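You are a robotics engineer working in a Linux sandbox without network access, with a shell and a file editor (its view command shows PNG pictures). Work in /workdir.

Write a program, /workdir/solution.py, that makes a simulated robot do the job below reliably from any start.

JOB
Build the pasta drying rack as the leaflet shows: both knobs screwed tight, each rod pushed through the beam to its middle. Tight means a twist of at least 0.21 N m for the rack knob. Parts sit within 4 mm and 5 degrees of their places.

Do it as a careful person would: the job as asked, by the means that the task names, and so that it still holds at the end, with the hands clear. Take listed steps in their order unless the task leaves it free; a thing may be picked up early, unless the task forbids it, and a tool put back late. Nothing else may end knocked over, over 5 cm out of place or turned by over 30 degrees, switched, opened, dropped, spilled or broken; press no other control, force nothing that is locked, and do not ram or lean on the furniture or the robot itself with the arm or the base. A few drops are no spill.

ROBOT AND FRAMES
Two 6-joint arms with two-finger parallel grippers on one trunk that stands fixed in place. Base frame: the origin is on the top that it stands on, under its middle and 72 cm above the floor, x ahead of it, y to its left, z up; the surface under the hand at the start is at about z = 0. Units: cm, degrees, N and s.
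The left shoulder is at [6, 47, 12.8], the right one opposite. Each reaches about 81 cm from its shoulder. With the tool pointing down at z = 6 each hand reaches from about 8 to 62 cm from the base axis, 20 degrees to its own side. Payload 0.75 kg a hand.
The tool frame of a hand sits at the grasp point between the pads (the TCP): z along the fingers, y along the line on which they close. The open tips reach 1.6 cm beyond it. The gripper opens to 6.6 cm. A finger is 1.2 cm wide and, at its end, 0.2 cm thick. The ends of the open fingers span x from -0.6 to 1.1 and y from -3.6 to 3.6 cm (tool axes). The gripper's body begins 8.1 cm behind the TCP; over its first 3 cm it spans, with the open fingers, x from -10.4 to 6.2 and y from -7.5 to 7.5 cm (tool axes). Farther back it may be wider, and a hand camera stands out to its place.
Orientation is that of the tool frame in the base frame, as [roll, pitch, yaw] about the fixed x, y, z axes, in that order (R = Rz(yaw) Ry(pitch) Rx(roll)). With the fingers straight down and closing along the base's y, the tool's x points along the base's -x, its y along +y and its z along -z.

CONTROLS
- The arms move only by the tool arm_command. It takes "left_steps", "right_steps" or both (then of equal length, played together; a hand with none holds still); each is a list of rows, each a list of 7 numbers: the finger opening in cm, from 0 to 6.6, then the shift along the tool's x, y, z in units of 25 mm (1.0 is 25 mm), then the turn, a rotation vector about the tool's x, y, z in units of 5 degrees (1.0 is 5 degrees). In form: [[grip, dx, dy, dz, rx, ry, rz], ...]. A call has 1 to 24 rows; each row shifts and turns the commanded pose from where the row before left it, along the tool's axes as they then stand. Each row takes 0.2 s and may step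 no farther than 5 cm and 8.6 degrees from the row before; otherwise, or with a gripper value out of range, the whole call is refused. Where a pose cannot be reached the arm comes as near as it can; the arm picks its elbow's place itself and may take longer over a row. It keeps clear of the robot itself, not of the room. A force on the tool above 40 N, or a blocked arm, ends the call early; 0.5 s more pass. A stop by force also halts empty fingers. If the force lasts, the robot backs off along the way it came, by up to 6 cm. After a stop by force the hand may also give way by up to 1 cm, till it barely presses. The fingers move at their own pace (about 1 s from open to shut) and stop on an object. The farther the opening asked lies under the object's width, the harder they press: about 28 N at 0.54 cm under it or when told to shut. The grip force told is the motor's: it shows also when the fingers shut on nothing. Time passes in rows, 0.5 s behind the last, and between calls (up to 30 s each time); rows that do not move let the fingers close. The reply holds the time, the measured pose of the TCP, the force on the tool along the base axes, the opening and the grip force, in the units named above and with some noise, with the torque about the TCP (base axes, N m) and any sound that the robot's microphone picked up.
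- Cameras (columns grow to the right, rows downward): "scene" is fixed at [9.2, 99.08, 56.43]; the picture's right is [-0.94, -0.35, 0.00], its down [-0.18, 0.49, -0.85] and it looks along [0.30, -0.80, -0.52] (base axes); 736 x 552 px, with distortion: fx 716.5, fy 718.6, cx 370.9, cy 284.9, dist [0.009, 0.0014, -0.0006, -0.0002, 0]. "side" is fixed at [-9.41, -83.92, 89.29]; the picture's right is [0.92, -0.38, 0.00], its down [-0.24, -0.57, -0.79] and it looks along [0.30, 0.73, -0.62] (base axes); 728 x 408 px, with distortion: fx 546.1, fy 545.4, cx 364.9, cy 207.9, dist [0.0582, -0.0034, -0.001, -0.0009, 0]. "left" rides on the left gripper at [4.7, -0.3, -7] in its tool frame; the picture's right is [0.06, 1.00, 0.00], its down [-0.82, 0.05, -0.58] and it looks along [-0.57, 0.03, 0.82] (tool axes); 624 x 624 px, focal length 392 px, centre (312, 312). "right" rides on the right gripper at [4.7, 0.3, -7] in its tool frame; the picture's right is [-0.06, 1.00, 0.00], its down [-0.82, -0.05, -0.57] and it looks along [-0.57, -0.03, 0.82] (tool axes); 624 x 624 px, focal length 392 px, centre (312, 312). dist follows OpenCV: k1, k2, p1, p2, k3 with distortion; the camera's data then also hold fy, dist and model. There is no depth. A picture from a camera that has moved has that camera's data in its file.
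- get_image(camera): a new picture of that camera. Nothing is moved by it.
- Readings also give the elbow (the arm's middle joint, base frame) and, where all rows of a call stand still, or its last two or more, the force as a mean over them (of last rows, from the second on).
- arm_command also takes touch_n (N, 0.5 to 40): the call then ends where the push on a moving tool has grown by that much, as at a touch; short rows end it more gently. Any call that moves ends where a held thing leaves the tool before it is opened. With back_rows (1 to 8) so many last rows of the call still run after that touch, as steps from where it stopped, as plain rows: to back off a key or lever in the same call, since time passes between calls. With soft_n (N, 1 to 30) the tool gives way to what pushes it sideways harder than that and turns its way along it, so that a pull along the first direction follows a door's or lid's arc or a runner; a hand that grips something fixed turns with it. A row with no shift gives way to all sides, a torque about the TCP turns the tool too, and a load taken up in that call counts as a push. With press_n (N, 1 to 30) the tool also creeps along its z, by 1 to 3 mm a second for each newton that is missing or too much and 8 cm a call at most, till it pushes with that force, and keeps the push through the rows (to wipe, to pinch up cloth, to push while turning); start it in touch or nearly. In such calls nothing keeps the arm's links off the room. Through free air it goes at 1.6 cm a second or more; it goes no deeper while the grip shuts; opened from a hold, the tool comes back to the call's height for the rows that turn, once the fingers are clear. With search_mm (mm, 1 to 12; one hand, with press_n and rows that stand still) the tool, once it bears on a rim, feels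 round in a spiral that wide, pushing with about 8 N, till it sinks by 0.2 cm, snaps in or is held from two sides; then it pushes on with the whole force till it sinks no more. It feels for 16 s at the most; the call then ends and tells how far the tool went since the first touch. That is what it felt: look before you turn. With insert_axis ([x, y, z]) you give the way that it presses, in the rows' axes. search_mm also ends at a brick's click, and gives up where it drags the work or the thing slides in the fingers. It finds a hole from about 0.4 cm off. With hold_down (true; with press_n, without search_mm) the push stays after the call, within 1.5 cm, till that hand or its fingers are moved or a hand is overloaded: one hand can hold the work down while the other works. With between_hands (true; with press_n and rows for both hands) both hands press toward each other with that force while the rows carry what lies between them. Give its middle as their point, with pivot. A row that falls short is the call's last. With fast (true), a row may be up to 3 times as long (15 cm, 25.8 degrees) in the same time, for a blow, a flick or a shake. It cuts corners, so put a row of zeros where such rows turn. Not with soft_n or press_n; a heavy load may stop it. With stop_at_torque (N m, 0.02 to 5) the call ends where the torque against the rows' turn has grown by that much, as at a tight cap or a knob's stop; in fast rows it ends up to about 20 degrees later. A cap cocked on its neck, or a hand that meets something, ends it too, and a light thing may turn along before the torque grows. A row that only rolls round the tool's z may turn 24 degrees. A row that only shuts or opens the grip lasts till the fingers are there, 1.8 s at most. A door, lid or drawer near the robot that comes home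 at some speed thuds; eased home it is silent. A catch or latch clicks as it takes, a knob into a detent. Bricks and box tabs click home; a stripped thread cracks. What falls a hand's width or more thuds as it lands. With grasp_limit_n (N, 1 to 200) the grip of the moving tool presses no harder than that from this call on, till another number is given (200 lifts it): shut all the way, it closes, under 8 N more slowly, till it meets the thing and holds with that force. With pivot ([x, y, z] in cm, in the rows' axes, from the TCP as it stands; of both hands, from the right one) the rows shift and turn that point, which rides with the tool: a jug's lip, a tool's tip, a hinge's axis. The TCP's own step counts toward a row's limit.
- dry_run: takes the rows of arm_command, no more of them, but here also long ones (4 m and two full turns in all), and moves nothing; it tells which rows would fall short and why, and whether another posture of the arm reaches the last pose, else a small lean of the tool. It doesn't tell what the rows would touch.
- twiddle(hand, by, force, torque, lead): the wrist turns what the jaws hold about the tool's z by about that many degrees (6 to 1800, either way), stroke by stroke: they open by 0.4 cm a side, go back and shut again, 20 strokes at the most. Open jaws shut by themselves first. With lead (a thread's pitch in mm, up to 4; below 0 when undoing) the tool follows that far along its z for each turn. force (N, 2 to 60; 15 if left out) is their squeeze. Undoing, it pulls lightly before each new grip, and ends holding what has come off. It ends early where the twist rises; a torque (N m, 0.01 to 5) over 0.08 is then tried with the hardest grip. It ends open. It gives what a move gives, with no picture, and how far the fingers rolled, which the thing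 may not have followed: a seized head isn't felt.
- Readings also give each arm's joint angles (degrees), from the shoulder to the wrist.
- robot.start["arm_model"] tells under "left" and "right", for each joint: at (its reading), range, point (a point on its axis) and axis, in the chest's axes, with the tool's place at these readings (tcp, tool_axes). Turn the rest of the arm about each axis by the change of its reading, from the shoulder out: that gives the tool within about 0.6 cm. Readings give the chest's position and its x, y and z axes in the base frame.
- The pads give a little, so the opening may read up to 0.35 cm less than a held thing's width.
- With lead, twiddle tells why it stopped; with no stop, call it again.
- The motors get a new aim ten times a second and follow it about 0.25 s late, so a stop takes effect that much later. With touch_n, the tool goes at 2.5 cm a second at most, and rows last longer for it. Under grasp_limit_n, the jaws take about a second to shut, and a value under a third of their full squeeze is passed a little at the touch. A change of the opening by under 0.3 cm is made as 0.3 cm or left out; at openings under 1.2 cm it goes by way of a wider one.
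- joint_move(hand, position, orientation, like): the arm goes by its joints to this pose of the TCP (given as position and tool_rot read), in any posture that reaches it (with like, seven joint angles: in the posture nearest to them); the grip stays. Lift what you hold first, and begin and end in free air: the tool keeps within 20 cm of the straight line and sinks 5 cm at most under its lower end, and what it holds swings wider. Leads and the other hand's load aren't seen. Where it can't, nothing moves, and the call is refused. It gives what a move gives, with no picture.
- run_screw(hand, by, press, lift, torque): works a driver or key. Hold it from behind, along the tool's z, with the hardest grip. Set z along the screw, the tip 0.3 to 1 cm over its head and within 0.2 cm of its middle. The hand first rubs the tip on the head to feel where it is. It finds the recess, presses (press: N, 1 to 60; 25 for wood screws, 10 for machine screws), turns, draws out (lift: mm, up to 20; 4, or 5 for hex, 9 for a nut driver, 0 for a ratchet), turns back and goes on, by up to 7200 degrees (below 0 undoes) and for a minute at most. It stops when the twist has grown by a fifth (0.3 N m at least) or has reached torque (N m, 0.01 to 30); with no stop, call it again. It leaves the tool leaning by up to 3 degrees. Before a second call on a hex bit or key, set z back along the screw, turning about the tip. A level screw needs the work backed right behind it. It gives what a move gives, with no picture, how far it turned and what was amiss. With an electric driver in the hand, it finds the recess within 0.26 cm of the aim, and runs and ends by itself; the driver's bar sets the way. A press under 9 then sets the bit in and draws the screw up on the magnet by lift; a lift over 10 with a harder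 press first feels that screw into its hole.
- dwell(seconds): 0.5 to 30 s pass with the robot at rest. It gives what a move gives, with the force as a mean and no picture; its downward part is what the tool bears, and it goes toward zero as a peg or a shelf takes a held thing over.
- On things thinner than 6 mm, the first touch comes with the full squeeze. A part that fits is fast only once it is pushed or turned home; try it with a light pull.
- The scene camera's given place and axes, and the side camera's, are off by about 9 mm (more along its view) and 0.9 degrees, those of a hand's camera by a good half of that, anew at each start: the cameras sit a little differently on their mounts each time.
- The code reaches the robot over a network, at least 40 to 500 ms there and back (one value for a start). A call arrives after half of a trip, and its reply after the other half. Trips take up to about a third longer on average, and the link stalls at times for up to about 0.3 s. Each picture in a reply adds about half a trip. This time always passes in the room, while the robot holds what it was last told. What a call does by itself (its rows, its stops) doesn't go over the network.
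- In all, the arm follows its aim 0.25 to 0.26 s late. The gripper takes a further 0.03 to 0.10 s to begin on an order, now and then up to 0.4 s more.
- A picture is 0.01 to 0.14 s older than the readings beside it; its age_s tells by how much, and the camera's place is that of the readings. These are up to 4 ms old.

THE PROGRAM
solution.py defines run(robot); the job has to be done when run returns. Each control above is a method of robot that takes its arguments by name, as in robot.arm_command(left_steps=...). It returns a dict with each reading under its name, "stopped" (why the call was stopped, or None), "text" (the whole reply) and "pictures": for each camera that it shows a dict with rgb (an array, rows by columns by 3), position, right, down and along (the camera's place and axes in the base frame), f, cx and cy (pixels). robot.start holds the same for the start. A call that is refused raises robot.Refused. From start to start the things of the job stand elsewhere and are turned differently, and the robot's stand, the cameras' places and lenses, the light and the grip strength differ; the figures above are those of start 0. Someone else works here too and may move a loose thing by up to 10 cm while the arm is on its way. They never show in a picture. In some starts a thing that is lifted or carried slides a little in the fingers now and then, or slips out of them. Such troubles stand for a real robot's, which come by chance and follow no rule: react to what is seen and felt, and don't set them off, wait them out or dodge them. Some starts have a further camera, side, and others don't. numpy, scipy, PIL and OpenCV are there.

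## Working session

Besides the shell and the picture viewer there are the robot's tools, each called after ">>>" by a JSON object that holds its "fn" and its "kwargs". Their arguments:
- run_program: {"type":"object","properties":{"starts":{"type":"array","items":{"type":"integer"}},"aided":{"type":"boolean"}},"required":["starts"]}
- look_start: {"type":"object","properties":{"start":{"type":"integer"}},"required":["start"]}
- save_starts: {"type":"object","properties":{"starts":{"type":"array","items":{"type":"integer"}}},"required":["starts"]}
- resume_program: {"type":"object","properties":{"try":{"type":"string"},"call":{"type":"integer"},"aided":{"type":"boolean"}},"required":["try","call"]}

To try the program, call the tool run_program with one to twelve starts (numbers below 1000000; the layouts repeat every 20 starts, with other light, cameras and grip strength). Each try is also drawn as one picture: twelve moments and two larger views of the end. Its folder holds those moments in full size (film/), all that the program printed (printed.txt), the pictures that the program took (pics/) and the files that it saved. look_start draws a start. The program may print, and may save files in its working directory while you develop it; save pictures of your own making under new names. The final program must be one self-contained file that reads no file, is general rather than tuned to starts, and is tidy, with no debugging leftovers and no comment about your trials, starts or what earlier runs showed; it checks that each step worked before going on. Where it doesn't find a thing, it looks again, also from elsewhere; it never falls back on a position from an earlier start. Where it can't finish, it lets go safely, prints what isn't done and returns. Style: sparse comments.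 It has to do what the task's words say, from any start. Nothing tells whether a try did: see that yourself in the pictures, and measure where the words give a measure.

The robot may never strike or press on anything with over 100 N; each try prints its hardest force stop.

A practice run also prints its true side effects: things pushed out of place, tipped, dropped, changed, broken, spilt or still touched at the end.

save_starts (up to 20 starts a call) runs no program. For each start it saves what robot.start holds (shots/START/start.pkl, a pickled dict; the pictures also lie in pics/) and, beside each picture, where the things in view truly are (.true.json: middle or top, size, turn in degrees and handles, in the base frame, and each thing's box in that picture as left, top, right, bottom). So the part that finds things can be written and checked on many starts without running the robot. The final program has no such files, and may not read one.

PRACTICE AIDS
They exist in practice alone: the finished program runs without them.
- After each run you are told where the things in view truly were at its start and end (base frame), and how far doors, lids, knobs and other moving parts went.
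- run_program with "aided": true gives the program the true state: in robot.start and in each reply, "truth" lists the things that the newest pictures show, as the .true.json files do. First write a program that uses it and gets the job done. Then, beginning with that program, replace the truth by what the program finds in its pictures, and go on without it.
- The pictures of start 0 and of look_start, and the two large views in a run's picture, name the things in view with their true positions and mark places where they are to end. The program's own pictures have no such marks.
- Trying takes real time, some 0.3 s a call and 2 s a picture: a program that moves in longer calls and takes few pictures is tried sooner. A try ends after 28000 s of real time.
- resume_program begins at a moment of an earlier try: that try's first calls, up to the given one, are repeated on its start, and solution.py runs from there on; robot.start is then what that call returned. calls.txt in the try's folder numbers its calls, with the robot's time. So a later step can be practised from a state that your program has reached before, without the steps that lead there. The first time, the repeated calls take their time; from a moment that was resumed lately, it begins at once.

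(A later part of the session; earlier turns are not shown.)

```bash
cd /workdir; cat src/c_zfinding.py src/d_arm.py
```

```text
# Finding parts: the pictures are laid flat on the table and searched for each part's footprint.

CELL = 0.25
GROUND = np.stack(np.meshgrid(np.arange(-3, 60, CELL), np.arange(-44, 76, CELL), indexing="ij"), -1)
CORNERS = np.array(list(itertools.product((-1, 1), repeat=3)))
RESTING = {"base": (rot(-90 * Z), 1.3), "beam": (rot(-90 * Z), 1.4), "post": (rot(90 * Y), 1.1),
           "rod": (np.eye(3), 1.7), "knob": (np.eye(3), 1.2)}


def plan_view(views, kind, known):
    """From -0.5 (table) to 0.5 (the part's colour); 0 where the table is hidden."""
    points = np.dstack([GROUND, np.full(GROUND.shape[:2], RESTING[kind][1])])
    total, weights = 0, 1e-12
    for view in views:
        free = view.free.copy()
        for part in known:
            corners = view.pixels(apply(view.relative(part), CORNERS * (part.half + 0.25)))
            cv2.fillConvexPoly(free, cv2.convexHull(corners.round().astype(np.int32)), 0)
        sight, pixels = view.pose[:3, 3] - points, view.project(points)
        weight = sight[..., 2] ** 6 / norm(sight, axis=-1) ** 8 * (sample(free, pixels) > 0.99)
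        colour = np.clip(view.red * 5 - 0.9, 0, 1) if kind == "knob" else view.wood
        total, weights = total + weight * (sample(colour, pixels) - 0.5), weights + weight
    return (total / weights).astype(np.float32)


def footprint(kind, yaw):
    length, width, height = np.abs(RESTING[kind][0] @ SIZES[kind])
    gap, count = 0.2 * height + 0.15, int((length / 2 + 3) / CELL)
    cells = np.stack(np.meshgrid(*[np.arange(-count, count + 1) * CELL] * 2, indexing="ij"), -1)
    along, across = np.moveaxis(np.abs(cells @ spin(2, yaw)[:2, :2]), -1, 0) - [[[length / 2]], [[width / 2]]]
    inside = (along < -0.2) & (across < -0.15)
    sides = (along < 0) & (across > gap) & (across < gap + 0.8)
    ends = (across < 0) & (along > gap) & (along < gap + 1.2)
    return (inside / inside.sum() - 0.65 * sides / sides.sum() - 0.35 * ends / ends.sum()).astype(np.float32)


def candidates(views, kind, known):
    """Parts of that kind where the pictures suggest one, the likeliest first."""
    plan = plan_view(views, kind, known)
    yaws = np.arange(-90, 90, 180 if kind == "knob" else 2.5)
    scores = np.array([cv2.filter2D(plan, -1, footprint(kind, yaw), borderType=cv2.BORDER_CONSTANT) for yaw in yaws])
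    best, which = scores.max(0), scores.argmax(0)
    R, height = RESTING[kind]
    for _ in range(20):
        cell = np.unravel_index(best.argmax(), best.shape)
        if best[cell] < 0.4:
            return
        turn = spin(2, yaws[which[cell]] + 180 * (kind in ("base", "beam") and yaws[which[cell]] < 0))
        part = Part(kind, pose(turn @ R, (*GROUND[cell], height)))
        best[np.all(np.abs((GROUND - GROUND[cell]) @ turn[:2, :2]) < np.abs(R @ part.half)[:2] + 1.2, -1)] = 0
        yield part


def stud_evidence(views, post, others):
    """Above zero where the pictures show the stud at the post's +z end, below zero for the other end."""
    evidence = 0
    for view, end in itertools.product(views, (1, -1)):
        M = view.relative(post)
        axis = apply(M, np.outer(np.linspace(12, 14.5, 10), end * Z))
        across = unit(np.cross(axis, M[:3, 2]))
        pixels = view.pixels(axis[:, None] + across[:, None] * np.linspace(-0.7, 0.7, 15)[:, None])
        backs = [(other, inv(view.relative(other))) for other in others if other is not post]
        hidden = any(other.lines_up(back[:3, 3], apply(back, axis))[0].any() for other, back in backs)
        if not hidden and axis[:, 2].min() > 2 and sample(view.free, pixels).min() > 0.99:
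            grey = np.log(sample(view.grey, pixels) + 20)
            evidence += end * (min(np.median(np.abs(np.diff(grey[:, 2:-2], 2)).sum(1)), 0.45) - 0.15)
    return evidence


# Arms

class Arm:
    """One arm. Its poses are true ones: the readings corrected by the joints' biases, found by calibration."""

    def __init__(self, cell, name):
        self.cell, self.name = cell, name
        start = cell.reading
        model, picture = start["arm_model"][name], start["pictures"][name]
        self.used = [0, 1, 3, 4, 5, 6]
        shoulder, elbow, wrist = np.array(model["point"])[[1, 3, 5]]
        self.shoulder = shoulder + start["chest position"]
        self.lengths = norm([elbow - shoulder, wrist - elbow, model["tcp"] - wrist], axis=1)
        self.signs = np.array([model["axis"][0][2], 1, 1] * 2).round()
        self.signs[5] = self.signs[0]
        self.limits = np.array(model["range"])[self.used]
        upper = rot(-Z * self.signs[0] * model["at"][0]) @ (elbow - shoulder)
        self.crook = np.degrees(np.arctan2(upper[0], upper[2])) - model["at"][1]
        self.bias, self.offset, self.calibrated, self.wood_hue = np.zeros(6), np.zeros(3), False, 0.6
        self.refresh()
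        self.grip, self.command, self.adrift = min(6.6, self.width), self.tool, True
        axes = square(np.column_stack([picture["right"], picture["down"], picture["along"]]))
        self.mount = self.given_mount = inv(self.tool) @ pose(axes, picture["position"])
        # A joint comes to rest off its aim by its sag, less its frictional play along the way it moved.
        self.lag = np.c_[[0, 0.6, 0.4, 0, 0.1, 0], [0.2, 0.7, 0.45, 0.25, 0.2, 0.25]]
        self.lag_doubt = np.tile(np.diag([0.5, 0.15]) ** 2, (6, 1, 1))

    def refresh(self):
        """Takes in the readings; joint angles and tool pose together are finer than either."""
        read = {key: self.cell.reading[f"{self.name}_{key}"]
                for key in ("joint angles", "tool_rot", "position", "width", "force", "wrist_torque")}
        q = np.array(read["joint angles"])[self.used] * self.signs
        told = pose(Rotation.from_euler("xyz", read["tool_rot"], degrees=True).as_matrix(), read["position"])
        misses = np.array([untwist(M) for M in inv(told) @ self.tool_at(q + np.eye(7, 6, -1) * 0.1, 0)]) * np.repeat([4, 1], 3)
        slopes = (misses[1:] - misses[0]) / 0.1
        self.read_joints = q - np.linalg.solve(slopes @ slopes.T + np.eye(6), slopes @ misses[0])
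        self.joints = self.read_joints + self.bias
        self.tool = self.tool_at(self.joints)
        self.width, self.force, self.torque = read["width"], norm(read["force"]), self.tool[:3, 2] @ read["wrist_torque"]

    @property
    def pose(self):
        return self.tool

    def links(self, q, offset=None):
        """Elbow, wrist and tool pose, for one posture or an array of them."""
        q = np.moveaxis(np.asarray(q, float), -1, 0)
        plane = spin(2, q[0])
        elbow = self.shoulder + (self.offset if offset is None else offset)
        elbow = elbow + self.lengths[0] * (plane @ spin(1, q[1] + self.crook))[..., 2]
        fore = plane @ spin(1, q[1] + q[2])
        wrist = elbow + self.lengths[1] * fore[..., 2]
        tool = np.zeros(wrist.shape[:-1] + (4, 4))
        tool[..., :3, :3] = fore @ spin(2, q[3]) @ spin(1, q[4]) @ spin(2, q[5])
        tool[..., :3, 3] = wrist + self.lengths[2] * tool[..., :3, 2]
        tool[..., 3, 3] = 1
        return elbow, wrist, tool

    def tool_at(self, q, offset=None):
        return self.links(q, offset)[2]

    def posture(self, tool, slack=0):
        """The joint angles for a tool pose, elbow up and wrist bent; None where it is out of reach."""
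        upper, fore, hand = self.lengths
        wrist = tool[:3, 3] - hand * tool[:3, 2] - self.shoulder - self.offset
        far = norm(wrist)
        if not 12 < far < upper + fore - 0.02:
            return None
        lean = angle(Z, wrist) - np.degrees(np.arccos((upper ** 2 + far ** 2 - fore ** 2) / (2 * upper * far)))
        bend = 180 - np.degrees(np.arccos((upper ** 2 + fore ** 2 - far ** 2) / (2 * upper * fore)))
        R = (spin(2, heading(wrist)) @ spin(1, lean + bend)).T @ tool[:3, :3]
        q = np.array([heading(wrist), lean - self.crook, bend + self.crook,
                      heading(R[:, 2]), angle(Z, R[:, 2]), heading([-R[2, 0], R[2, 1]])])
        return q if self.slack(q) > slack else None

    def slack(self, q):
        """Degrees to spare before a joint limit, or a straight wrist or elbow."""
        q = q - self.bias
        return min(np.min(q - self.limits[:, 0]) - 3, np.min(self.limits[:, 1] - q) - 3, q[..., 4].min() - 14,
                   q[..., 2].min() - self.crook - 12)

    def look(self):
        return View(self, self.cell.picture(self.name))

    def send(self, rows, **options):
        for first in range(0, len(rows), 24):
            steps, began = np.round(rows[first:first + 24], 5), self.cell.reading["t"]
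            reply = self.cell.call("arm_command", **{self.name + "_steps": steps.tolist()}, **options)
            for row in steps:
                self.command = self.command @ twist(row[1:] * np.repeat([2.5, 5], 3))
            measured = self.tool_at(self.read_joints, 0)
            cut_short = reply["t"] - began < 0.2 * len(steps) + 0.35 or norm((measured - self.command)[:3, 3]) > 4
            stopped = bool(reply["stopped"] or cut_short)
            if stopped:
                note("  stop", self.name, cut_short, reply["t"] - began, len(steps), (measured - self.command)[:3, 3])
                self.command, self.adrift = measured, True
            self.cell.check_hold(self)
            if stopped:
                return True
        return False

    def anchor(self):
        """Rows count from the commanded pose, which a stop leaves unknown: this sets it anew."""
        aim = self.tool_at(self.read_joints - self.lag[:, 0], 0)
        with contextlib.suppress(self.cell.robot.Refused):
            self.cell.call("joint_move", hand=self.name, position=aim[:3, 3].tolist(),
                           orientation=Rotation.from_matrix(aim[:3, :3]).as_euler("xyz", degrees=True).tolist(),
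                           like=self.cell.reading[self.name + "_joint angles"])
            self.command, self.adrift = aim, False
        note("  anchor", self.name, not self.adrift, untwist(inv(aim) @ self.tool_at(self.read_joints, 0)))

    def drive(self, path, free=True, rest=0):
        """Through these postures, one a row, with the joints' sag and play allowed for."""
        before = self.joints
        way = np.tanh(np.diff([before, *path], axis=0) * len(path) / 0.04)
        aims = path - self.bias - self.lag[:, 0] + way * self.lag[:, 1]
        rows, last = [], self.command
        for goal in self.tool_at(aims, 0):
            x = untwist(inv(last) @ goal)
            count = int(max(norm(x[:3]) / 4.9, norm(x[3:]) / 8.5)) + 1
            for after in [blend(last, goal, (k + 1) / count) for k in range(count)]:
                rows.append([self.grip, *untwist(inv(last) @ after) / np.repeat([2.5, 5], 3)])
                last = after
        stopped = self.send(rows + [[self.grip] + [0] * 6] * rest) or self.force > 24
        self.lag_doubt += np.diag(np.square([0.02, 0.01] + np.array([0.02, 0.003]) * np.abs(self.joints - before).max()))
        if free and not stopped:
            went = self.joints - ([before] * 5 + list(path))[-6]
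            self.learn_lag(self.read_joints - aims[-1], np.where(np.abs(went) > 0.05, np.sign(went), way[-1].round()))
        return stopped

    def learn_lag(self, offsets, ways):
        for j in np.flatnonzero(ways):
            slope, doubt = np.array([1, -ways[j]]), self.lag_doubt[j]
            gain = doubt @ slope / (slope @ doubt @ slope + 0.05 ** 2)
            self.lag[j] += gain * np.clip(offsets[j] - slope @ self.lag[j], -1.5, 1.5)
            doubt -= np.outer(gain, slope @ doubt)
        self.lag[:, 1] = np.clip(self.lag[:, 1], 0.05, 1.5)

    def line(self, goal, speed):
        x = untwist(inv(self.tool) @ goal)
        count = int(max(norm(x[:3]) / speed, norm(x[3:]) / (3 * speed))) + 1
        return [blend(self.tool, goal, (k + 1) / count) for k in range(count)]

    def trace(self, tools, free=True, rest=0):
        """Through these poses. A way meant to be free is taken back if something blocks it."""
        path = [self.posture(tool, -7) for tool in tools]
        if any(q is None for q in path) or np.abs(np.diff([self.joints] + path, axis=0)).max() > 60:
            raise Trouble(f"the {self.name} arm cannot reach {tools[-1][:3, 3].round()}")
        before = self.joints
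        blocked = self.drive(np.array(path), free, rest)
        if blocked and free:
            note("  blocked", self.force, untwist(inv(tools[-1]) @ self.tool))
            self.drive(np.linspace(self.joints, before, 6)[1:], False)
            raise Trouble(f"something blocks the {self.name} hand")
        return blocked

    def move(self, goal, speed=1.5, **options):
        """Straight to a pose, by at most speed cm a row."""
        return self.trace(self.line(goal, speed), **options)

    def withdraw(self):
        """Back along the fingers, as far as the reach allows."""
        tools = list(itertools.takewhile(lambda tool: self.posture(tool, -3) is not None, self.line(self.tool @ shift(-5 * Z), 0.9)))
        if tools:
            self.trace(tools, False)

    def follow(self, path):
        """Along straight lines in joint space."""
        postures = []
        for a, b in zip([self.joints] + path, path):
            ends = self.tool_at(np.linspace(a, b, 9))
            count = int(max(np.abs(b - a).max() / 6, norm(np.diff(ends[:, :3, 3], axis=0), axis=1).sum() / 3)) + 2
            s = np.arange(1, count + 1) / count
            postures += list(a + np.outer(s - 0.1 * np.sin(2 * np.pi * s), b - a))
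        return self.drive(np.array(postures))

    def settle(self, goal, point=(0, 0, 0), within=0.08, tries=6):
        """Nudges the hand till a point of the tool's frame is where it would be at the goal."""
        for _ in range(tries):
            if norm(apply(goal, point) - apply(self.tool, point)) < within and norm(untwist(inv(goal) @ self.tool)[3:]) < 0.5:
                return True
            self.trace(self.line(goal, 0.5), rest=2)
        return False

    def roll(self, degrees, step, rest=0, **options):
        count = int(np.ceil(abs(degrees) / step))
        return self.send([[self.grip, 0, 0, 0, 0, 0, degrees / count / 5]] * count + [[self.grip] + [0] * 6] * rest, **options)

    def jaws(self, opening):
        if opening != self.grip:
            self.grip = opening
            self.send([[opening, 0, 0, 0, 0, 0, 0]])
            self.lag_doubt[:, 0, 0] += 0.1 ** 2


def calibrate(arms, sightings, base):
    """Joint biases, camera mounts and the base's place, from where the cameras stood relative to the base."""
    start = base.pose
    spreads = np.r_[20, 20, 40, ([1, 0.6, 0.6, 3, 3, 4] + [0.5, 0.5, 0.8, 0.6, 0.6, 0.6] + [0.1] * 3) * len(arms)]

    def unpack(x):
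        return dict(zip(arms, x[3:].reshape(-1, 15))), start @ twist([x[0], x[1], 0, 0, 0, x[2]])

    def residuals(x):
        own, place = unpack(x)
        out = [x / spreads]
        for view, seen, whiten in sightings:
            a = own[view.arm]
            camera = view.arm.tool_at(view.joints + a[:6], a[12:]) @ view.arm.given_mount @ twist(a[6:12])
            out.append(whiten @ untwist(inv(place @ seen) @ camera))
        return np.concatenate(out)

    x = np.concatenate([np.zeros(3)] + [np.r_[arm.bias, untwist(inv(arm.given_mount) @ arm.mount), arm.offset] for arm in arms])
    for _ in range(6):
        r = residuals(x)
        misses = norm(r[len(x):].reshape(-1, 6), axis=1)
        weight = np.r_[np.ones(len(x)), np.repeat(1 / np.hypot(1, misses / 4), 6)]
        slopes = np.array([residuals(x + step) - r for step in np.eye(len(x)) * 1e-3]).T / 1e-3
        x -= np.linalg.lstsq(slopes * weight[:, None], r * weight)[0]
    own, base.pose = unpack(x)
    for arm, a in own.items():
        arm.bias, arm.mount, arm.offset = a[:6], arm.given_mount @ twist(a[6:12]), a[12:]
        arm.refresh()
    return misses
```

```bash
cd /workdir; cat src/d_planning.py src/e_cell.py
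```

```text
# Keeping clear. Arms and loads are balls (x, y, z, radius); everything else is boxes.

FINGER_BALLS = np.array([[0.0, 0.1, 1.35, 0.25], [0.6, 0.1, 1.35, 0.25], [-0.2, 0.4, 0.3, 0.4], [0.7, 0.4, 0.3, 0.4],
                         [-0.5, 0.9, -1.3, 0.8], [0.7, 0.9, -1.3, 0.8], [-0.9, 1.6, -3.3, 1.3], [0.8, 1.6, -3.3, 1.3],
                         [-0.9, 2.0, -5.3, 1.5], [0.8, 2.0, -5.3, 1.5]])
HAND_BALLS = np.array([[0, y, -7.4, 1.9] for y in (-6, -3, 0, 3, 6)] +
                      [[0, 0, -10.5, 3.7], [0, 0, -14, 3.4], [0, 0, -17, 3.3],
                       [-8.2, 0, -11.6, 3.1], [-4.8, 0, -11.6, 2.2], [5.0, 0, -7.8, 1.6]])


def box_distance(M, half, balls):
    d = np.abs(apply(inv(M), balls[..., :3])) - half
    return norm(np.maximum(d, 0), axis=-1) + np.minimum(d.max(-1), 0) - balls[..., 3]


def ball_distance(a, b):
    return (norm(a[..., :, None, :3] - b[..., None, :, :3], axis=-1) - a[..., :, None, 3] - b[..., None, :, 3]).min((-1, -2))


def part_balls(part):
    k = np.argmax(part.half)
    radius = np.sort(part.half)[1] * (1.0 if part.kind in ("rod", "knob") else 1.3)
    reach = part.half[k] - radius
    along = np.linspace(-reach, reach + STUD_LENGTH * (part.kind == "post"), int(reach) + 1)
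    return np.c_[np.outer(along, np.eye(3)[k]), np.full(len(along), radius)]


def moved(M, balls):
    centres = np.einsum("...ij,nj->...ni", M[..., :3, :3], balls[:, :3]) + M[..., None, :3, 3]
    return np.concatenate([centres, np.broadcast_to(balls[:, 3:], centres.shape[:-1] + (1,))], -1)


def hand_balls(opening):
    finger = FINGER_BALLS + [0, opening / 2, 0, 0]
    return np.vstack([finger, finger * [1, -1, 1, 1], HAND_BALLS])


def link_balls(a, b):
    centres = a[..., None, :] + np.linspace(0, 1, 7)[:, None] * (b - a)[..., None, :]
    return np.concatenate([centres, np.full(centres.shape[:-1] + (1,), 3.4)], -1)


class Room:
    """What is known to stand on the table, and ways for the arms between it."""

    def __init__(self, arms):
        self.arms, self.parts, self.fixtures = arms, [], {}
        self.random = np.random.default_rng(0)
        self.fixtures["mast"] = (shift(-2, 0, 30), np.array([6, 4.5, 30]))
        self.set_bounds(47, 100, -18)
        self.feet = np.array([[*arm.shoulder[:2], z, 8.7] for arm in arms for z in (2, 6, 10)])

    def set_bounds(self, back, left, right):
        """The leaflet leans behind the parts, and other things stand to their right."""
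        self.fixtures["leaflet"] = (pose(rot(-45 * Y), (back, left - 100, 0)) @ shift(-30 * Z), np.array([60, 100, 30]))
        self.fixtures["others"] = (shift(45, right - 40, 0), np.array([27, 40, 11]))

    def load(self, arm):
        return [part for part in self.parts if part.holder is arm]

    def balls(self, arm, q, opening=None, skip=()):
        elbow, wrist, tool = arm.links(q)
        hand = [hand_balls(arm.width if opening is None else opening)]
        hand += [moved(part.place, part_balls(part)) for part in self.load(arm) if part not in skip]
        return moved(tool, np.vstack(hand)), link_balls(elbow, wrist), link_balls(arm.shoulder + 0 * elbow, elbow)

    def clearance(self, arm, q, opening=None, skip=()):
        """The least gap around the arm and its load, for one posture or an array of them."""
        hand, fore, upper = self.balls(arm, q, opening, skip)
        body = np.concatenate([hand, fore], -2)
        boxes = [box for name, box in self.fixtures.items() if name not in skip]
        boxes += [part.box for part in self.parts if part.holder not in self.arms and part not in skip]
        gaps = [box_distance(M, half, body).min(-1) for M, half in boxes]
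        gaps += [ball_distance(hand, upper), ball_distance(hand, self.feet), (body[..., 2] - body[..., 3]).min(-1)]
        for other in self.arms:
            if other is not arm and other not in skip:
                gaps.append(ball_distance(body, np.vstack(self.balls(other, other.joints, None, skip))) - 1)
        return np.min(gaps, 0)

    def route(self, arm, goal, skip=(), margin=2.5):
        """Postures that lead to the goal in straight, clear legs."""
        start = arm.joints
        ends = [(q, self.clearance(arm, q, skip=skip)) for q in (start, goal)]

        def clear(a, b):
            qs = np.linspace(a, b, int(np.abs(b - a).max() / 2) + 2)
            need = np.min([gap - 0.3 + 0.1 * np.abs(qs - q).max(1) for q, gap in ends], 0)
            return np.all(self.clearance(arm, qs, skip=skip) > np.minimum(need, margin))

        if clear(start, goal):
            return [goal]
        trees, best = [[[start]], [[goal]]], []
        for k in range(900):
            spread = np.array([1, 1, 1, 1.5, 1.2, 1.5]) * min(10 + k / 5, 40)
            via = start + self.random.random() * (goal - start) + self.random.normal(size=6) * spread
            if arm.slack(via) < 3 or self.clearance(arm, via, skip=skip) < margin:
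                continue
            legs = [next((path + [via] for path in sorted(tree, key=lambda p: norm(p[-1] - via) + 30 * len(p))[:3]
                          if clear(path[-1], via)), None) for tree in trees]
            if all(legs):
                best.append(legs[0] + legs[1][-2::-1])
                if len(best) == 5:
                    break
            else:
                for tree, leg in zip(trees, legs):
                    tree += [leg] if leg else []
        if not best:
            raise Trouble(f"no clear way for the {arm.name} arm")
        return min(best, key=lambda path: norm(np.diff(path, axis=0), axis=1).sum())[1:]

    def fits(self, arm, tools, gap, opening=None, skip=()):
        """Whether the arm can go through these poses, which lie close together."""
        path = []
        for tool in tools:
            path.append(arm.posture(tool))
            if path[-1] is None or np.abs(path[-1] - path[-2:][0]).max() > 35:
                return False
        return self.clearance(arm, np.array(path), opening, skip).min() > gap

    def travel(self, arm, tool, skip=()):
        goal = arm.posture(tool, -3)
        if goal is None:
            raise Trouble(f"the {arm.name} arm cannot reach {tool[:3, 3].round()}")
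        if arm.adrift and self.clearance(arm, arm.joints) > 1:
            arm.anchor()
        if arm.follow(self.route(arm, goal, skip)) or norm((arm.tool - tool)[:3, 3]) > 2.5:
            raise Trouble(f"the {arm.name} arm did not get to {tool[:3, 3].round()}")

    def viewpoints(self, arm, target, distance, direction, stray):
        """Postures, with their lines of sight, in which the camera sees the target past the fingers."""
        sight = rot(-17 * Y) @ Z
        for k in range(300):
            along = rot(self.random.normal(size=3) * stray * k / 580) @ unit(np.asarray(direction, float))
            R = rot(along * self.random.uniform(-180, 180)) @ swing(sight, along)
            q = arm.posture(pose(R, target - distance * along - R @ arm.mount[:3, 3]), 7)
            if q is not None:
                yield q, along

    def vantage(self, arm, target, distance, direction, stray=50):
        def cost(option):
            return angle(option[1], direction) + 0.06 * norm(option[0] - arm.joints)

        for q, _ in sorted(self.viewpoints(arm, target, distance, direction, stray), key=cost):
            if self.clearance(arm, q) > 3:
                return arm.tool_at(q)
        raise Trouble(f"the {arm.name} camera finds no place to look from")


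# The cell: both arms, the room, and what every step needs

WIDE = (20, 12, 8, 5, 3, 3)
HOMES = {"left": pose(DOWN, (24, 56, 30)), "right": pose(DOWN, (26, -26, 24))}
COUNTS = {"knob": 2, "beam": 1, "post": 2, "rod": 7}
OPENINGS = {"post": 4.2, "beam": 5.0, "knob": 5.0, "rod": 2.8}
WIDTHS = {"post": 2.13, "beam": 2.75, "knob": 2.87, "rod": 0.9}
SURVEY = [[(40, 50), (20, 50), (20, 22), (42, 20)], [(36, -4), (28, -22)]]


def on_table(part, spread=(1, 1, 0.05, 0.1, 0.1, 5)):
    return spread_about(shift(part.pose[:3, 3]), part, spread)


def in_fingers(part):
    return spread_about(part.holder.tool @ shift(Z), part, (0.4, 0.15, 0.4, 0.3, 4, 0.6))


def squared(part):
    """A held part's place once the pads have centred it and lie flat on it."""
    M = part.place
    if part.kind in ("rod", "knob"):
        k = 0 if part.kind == "rod" else 2
        M = pose(swing(DOWN[:, k], M[:3, k] * -np.sign(M[k, k])) @ DOWN, M[:3, 3])
    across = M[:3, np.argmax(np.abs(M[1, :3]))]
    M = about(Z, swing(across, Y * np.sign(across[1]))) @ M
    return shift(-M[1, 3] * Y) @ M


def lengthwise(axis, origin):
    """A frame with its x along the axis and its y level."""
    level = rot(heading(axis) * Z)
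    return pose(swing(level[:, 0], axis) @ level, origin)


def grasps(arm, part):
    """Tool poses for taking a part, the best first."""
    M = part.pose
    if part.kind == "post":
        for lean, skew in itertools.product((36, 28, 18), (0, 4, -4, 7, -7, 10, -10)):
            frame = lengthwise(M[:3, 2], apply(M, -4 * Z) + Z * (1 + abs(skew) / 50))
            yield frame @ pose(rot(skew / 2 * Z) @ rot(skew * X) @ rot(lean * Y) @ rot(180 * Z) @ DOWN)
    elif part.kind == "beam":
        for lean in (20, 12, 4):
            yield lengthwise(-M[:3, 1], M[:3, 3] + 0.7 * Z) @ pose(rot(-lean * Y) @ DOWN)
    elif part.kind == "knob":
        outward = heading(M[:3, 3] - arm.shoulder)
        for yaw in sorted(range(-180, 180, 20), key=abs):
            yield pose(rot((outward + yaw) * Z) @ DOWN, M[:3, 3] + 1.1 * Z)
    else:
        along, lean, side = (-3.5, 12, -1) if arm.name == "left" else (6.5, 0, 1)
        away = M[:3, 0] * np.sign(M[0, 0])
        for axis, roll, depth in itertools.product((away, -away), (0, 10, -10, 20, -20, 30, -30, -40), (0.6, 0.9, 1.15)):
            R = rot(side * roll * X) @ rot(-lean * Y) @ DOWN
            yield lengthwise(axis, M[:3, 3]) @ pose(R, along * X) @ shift(-depth * Z)


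class Cell:
    def __init__(self, robot):
        self.robot, self.reading = robot, robot.start
        self.arms = self.left, self.right = Arm(self, "left"), Arm(self, "right")
        self.room, self.base = Room(self.arms), None

    def call(self, name, **arguments):
        self.reading = getattr(self.robot, name)(**arguments)
        for arm in self.arms:
            arm.refresh()
        return self.reading

    def picture(self, camera):
        return self.robot.get_image(camera=camera)["pictures"][camera]

    def check_hold(self, arm):
        for part in self.room.load(arm):
            if arm.width < WIDTHS.get(part.kind, 2) - 0.5:
                part.hand_to(None)
                note("  SLIP", part.kind, "t", self.reading["t"], part.pose[:3, 3])
                raise Trouble(f"the {part.kind} slipped out of the {arm.name} hand")

    def loose(self, kind):
        return [part for part in self.room.parts if part.kind == kind and not part.holder]

    def missing(self):
        return sum(COUNTS.values()) - sum(part is not self.base and not part.ghost for part in self.room.parts)

    def park(self, arm):
        if norm((arm.tool - HOMES[arm.name])[:3, 3]) > 3:
            self.room.travel(arm, HOMES[arm.name])

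    def look_from(self, arm, tool, opening=None):
        arm.jaws(arm.grip if opening is None else opening)
        self.room.travel(arm, tool)
        self.call("dwell", seconds=0.5)
        return arm.look()

    def look_at(self, arm, target, distance, direction, stray=50):
        return self.look_from(arm, self.room.vantage(arm, target, distance, direction, stray))

    def fit(self, views, spreads, others=None, **options):
        for view in views:
            view.pose = view.tool @ view.arm.mount
        return Fit(views, spreads, others or self.room.parts, **options)

    def sight_base(self, view):
        """Where the camera stood relative to the base, with the weights of that measurement."""
        start = view.pose
        bases = [self.base] * bool(self.base) + list(itertools.islice(candidates([view], "base", []), 1))
        for k, base in itertools.product(range(10), bases):
            view.pose = start @ twist(self.room.random.normal(size=6) * [0.3, 0.3, 1.5, 0.5, 0.5, 0.5] * (k > 1))
            fit = Fit([view], {base: FIXED, view: (2, 2, 1.5, 4, 4, 4)}, reaches=((10, 6, 3, 3), WIDE)[k % 2])
            if fit.share(base) > 0.87 and fit.doubt(view)[3:].max() < 1.6 and np.sum(fit.matched[base][:, 13] == SOCKET) > 8:
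                self.base = self.base or base
                top = view.project(apply(base.pose, CORNERS * [4, 12, 0] * np.linspace(0, 1, 9)[:, None, None] + 1.3 * Z))
                hues = sample(view.hue, top)[(sample(view.free, top) > 0.99) & (sample(view.colour, top)[..., 0] < 235)]
                if len(hues) > 10:
                    view.arm.wood_hue = np.median(hues)
                covariance = 2 * fit.covariance[view] + np.diag(np.square([0.01] * 3 + [0.02] * 3))
                return view, inv(base.pose) @ view.pose, np.linalg.cholesky(inv(covariance)).T
        note("  no sight", view.arm.name)
        return None

    def calibrate(self):
        """Both arms look at the base from postures far apart."""
        room, sightings, self.base = self.room, [], None
        room.fixtures["clutter"] = (shift(30, 0, 0), np.array([40, 90, 7]))
        self.park(self.right)
        for arm in self.arms:
            seen, direction = [], -Z + 0.5 * Y * (arm is self.right)
            for k in range(20):
                if not seen:
                    target = self.base.pose[:3, 3] if self.base else np.array([33, (22, 8, 36)[k % 3], 0])
                    tool = room.vantage(arm, target, 40 - k % 8, rot(8 * (k % 4) * (-1) ** k * Y) @ direction)
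                else:
                    target = apply(self.base.pose, (-4 if arm is self.right else (-4, 4)[k % 2]) * Y)
                    postures = np.array([q for q, along in room.viewpoints(arm, target, (33, 26, 29)[k % 3], direction, 55)
                                         if angle(along, -Z) < 52 and room.clearance(arm, q) > 4]).reshape(-1, 6)
                    if not len(postures):
                        continue
                    novelty = norm((postures[:, None] - seen) * [1.5, 1.5, 1.5, 1, 1, 0.4], axis=-1).min(1)
                    tool = arm.tool_at(postures[np.argsort(novelty)[len(novelty) * 9 // 10]])
                sighting = self.sight_base(self.look_from(arm, tool))
                if sighting:
                    sightings.append(sighting)
                    seen.append(arm.joints)
                    misses = calibrate(self.arms, sightings, self.base)
                    arm.calibrated = len(seen) > 2
                if len(seen) == (8 if arm is self.left else 6):
                    break
            else:
                raise Trouble(f"the {arm.name} camera does not make out the base")
            note(arm.name, misses.round(1), arm.bias, arm.wood_hue)
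            self.park(arm)
            if np.sum(misses > 8) > 1:
                raise Trouble("the pictures of the base do not agree")
        room.parts = [self.base]

    def find(self, views, kind):
        """Adds the missing parts of a kind that the pictures show best."""
        missing, found = COUNTS[kind] - sum(part.kind == kind for part in self.room.parts), []
        for part in candidates(views, kind, self.room.parts) if missing else ():
            share = self.fit(views, {part: on_table(part)}, reaches=(8, 5, 3, 3)).share(part)
            if share > 0.68 and all(norm((part.pose - other.pose)[:3, 3]) > 0.9 for _, other in found):
                found.append((share, part))
            if sum(share > 0.85 for share, _ in found) == missing:
                break
        for share, part in sorted(found, key=lambda entry: -entry[0])[:missing]:
            if kind == "post" and stud_evidence(views, part, self.room.parts) < 0:
                part.pose = part.pose @ pose(rot(180 * X))
            self.room.parts.append(part)
            note("  found", kind, share, part.pose[:3, 3])
        return len(found) >= missing

    def survey(self):
        """Finds all loose parts anew."""
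        room, views = self.room, []
        room.fixtures["clutter"] = (shift(30, 0, 0), np.array([40, 90, 7]))
        for stray in (0, 6, 10):
            for arm, targets in zip(self.arms, SURVEY):
                arm.jaws(6.6)
                for target in targets + stray * room.random.uniform(-1, 1, (len(targets), 2)):
                    views.append(self.look_at(arm, np.r_[target, 0], 42 - stray, -Z, 25 + 3 * stray))
                self.park(arm)
            room.parts = [part for part in room.parts if part is self.base or part.holder]
            if self.find_base(views) and all([self.find(views, kind) for kind in COUNTS]):
                break
        del room.fixtures["clutter"]

    def find_base(self, views):
        for guess in itertools.chain([self.base], candidates(views, "base", [])):
            self.base.pose = guess.pose
            if self.fit(views, {self.base: on_table(self.base)}).share(self.base) > 0.7:
                return True
        raise Trouble("the base is not to be seen")

    def locate(self, view, part, spread):
        before = part.pose
        for reaches in ((8, 5, 3, 3), WIDE):
            fit = self.fit([view], {part: on_table(part, spread)}, reaches=reaches)
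            note("  locate", part.kind, fit.share(part), len(fit.matched[part]), (part.pose - before)[:3, 3])
            if fit.share(part) > 0.7:
                return
            part.pose = before
        raise Trouble(f"the {part.kind} is not where it was")

    def find_stud(self, arm, post, views):
        for end in (1, -1, 0):
            evidence = stud_evidence(views, post, self.room.parts)
            note("  stud", evidence)
            if abs(evidence) > 0.2:
                post.pose = post.pose @ pose(rot(180 * X * (evidence < 0)))
                return
            views.append(self.look_at(arm, apply(post.pose, 12 * end * Z), 24, -Z))
        raise Trouble("cannot tell the post's ends apart")

    def grasp_for(self, arm, part):
        for grasp in grasps(arm, part):
            way = [grasp @ shift(-back * Z) for back in (5, 3, 1.5, 0)]
            if self.room.fits(arm, way + [shift(6 * Z) @ grasp], 0.1, OPENINGS[part.kind], [part]):
                return grasp
        return None

    def pick(self, arm, part):
        """Takes a part from where it lies, or from the other hand."""
        giver, opening = part.holder, OPENINGS[part.kind]
        arm.jaws(6.6)
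        spread = (0.6, 0.6, 0.6, 2, 2, 2) if giver else (1, 1, 0.05, 0.1, 0.1, 5)
        view = self.look_at(arm, part.pose[:3, 3], 26, -Z)
        self.locate(view, part, spread)
        if part.kind == "post":
            self.find_stud(arm, part, [view])
        grasp = self.grasp_for(arm, part)
        if grasp is None:
            raise Trouble(f"there is no room to take the {part.kind}")
        before = part.pose
        view = self.look_from(arm, grasp @ shift(-5 * Z), opening)
        self.locate(view, part, np.minimum(spread, (0.2, 0.2, 0.2, 0.5, 0.5, 0.5)))
        grasp = part.pose @ inv(before) @ grasp
        arm.move(grasp @ shift(-0.6 * Z), 0.8)
        arm.move(grasp, 0.3, rest=1)
        arm.settle(grasp, within=0.2, tries=2)
        note("  grasp off", untwist(inv(grasp) @ arm.tool), "t", self.reading["t"])
        if norm((arm.tool - grasp)[:3, 3]) < 0.45:
            arm.jaws(0)
        if abs(arm.width - WIDTHS[part.kind]) > 0.3:
            raise Trouble(f"missed the {part.kind}")
        if giver:
            self.let_go(part, arm)
        part.hand_to(arm)
        part.place = squared(part)
        if giver:
            self.park(giver)
        else:
            part.origin = part.pose
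            arm.move(shift(6 * Z) @ arm.tool)

    def in_hand(self, part, view):
        """Measures how a held part sits between the pads."""
        M = part.place = squared(part)
        for pitch in (0, 5, -5, 10, -10, 16, -16, 23, -23):
            part.place = about(Z, rot(pitch * Y)) @ M
            fit = self.fit([view], {part: in_fingers(part)}, reaches=WIDE)
            note("  in hand", part.kind, pitch, fit.share(part), len(fit.matched[part]), untwist(inv(M) @ part.place))
            if fit.share(part) > 0.75:
                return
        part.place = M
        raise Trouble(f"cannot see how the {part.kind} sits in the hand")

    def let_go(self, part, holder):
        arm = part.holder
        part.hand_to(holder)
        arm.jaws(OPENINGS.get(part.kind, OPENINGS["post"]))
        arm.withdraw()

    def put_down(self, part):
        """Lays a held part where it came from, or else on a free spot."""
        arm, room = part.holder, self.room
        boxes = [other.box for other in room.parts if other is not part]
        spot = part.origin
        for _ in range(500):
            tool, balls = shift(0.1 * Z) @ spot @ inv(part.place), moved(spot, part_balls(part))
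            if (min(box_distance(*box, balls).min() for box in boxes) > 0.8 and
                    room.fits(arm, [shift(5 * Z) @ tool, tool, tool @ shift(-5 * Z)], 0.1, OPENINGS[part.kind], [part])):
                room.travel(arm, shift(5 * Z) @ tool)
                arm.move(tool, 0.5, free=False)
                return self.let_go(part, None)
            boxes += [box for box in room.fixtures.values() if spot is part.origin]
            spot = pose(rot(room.random.uniform(-180, 180) * Z) @ part.origin[:3, :3],
                        (*room.random.uniform((15, -10), (45, 60)), part.half.min()))
        raise Trouble(f"there is no room to lay the {part.kind} down")

    def back_off(self):
        """Empties the hands and takes them off the work."""
        if self.base:
            self.base.hand_to(None)
        for arm in self.arms:
            if not self.room.load(arm):
                arm.jaws(max(arm.grip, min(arm.width + 1.8, 6.6)))
                if self.room.clearance(arm, arm.joints) < 1:
                    arm.withdraw()
        for arm in self.arms:
            for part in self.room.load(arm):
                self.put_down(part)
```

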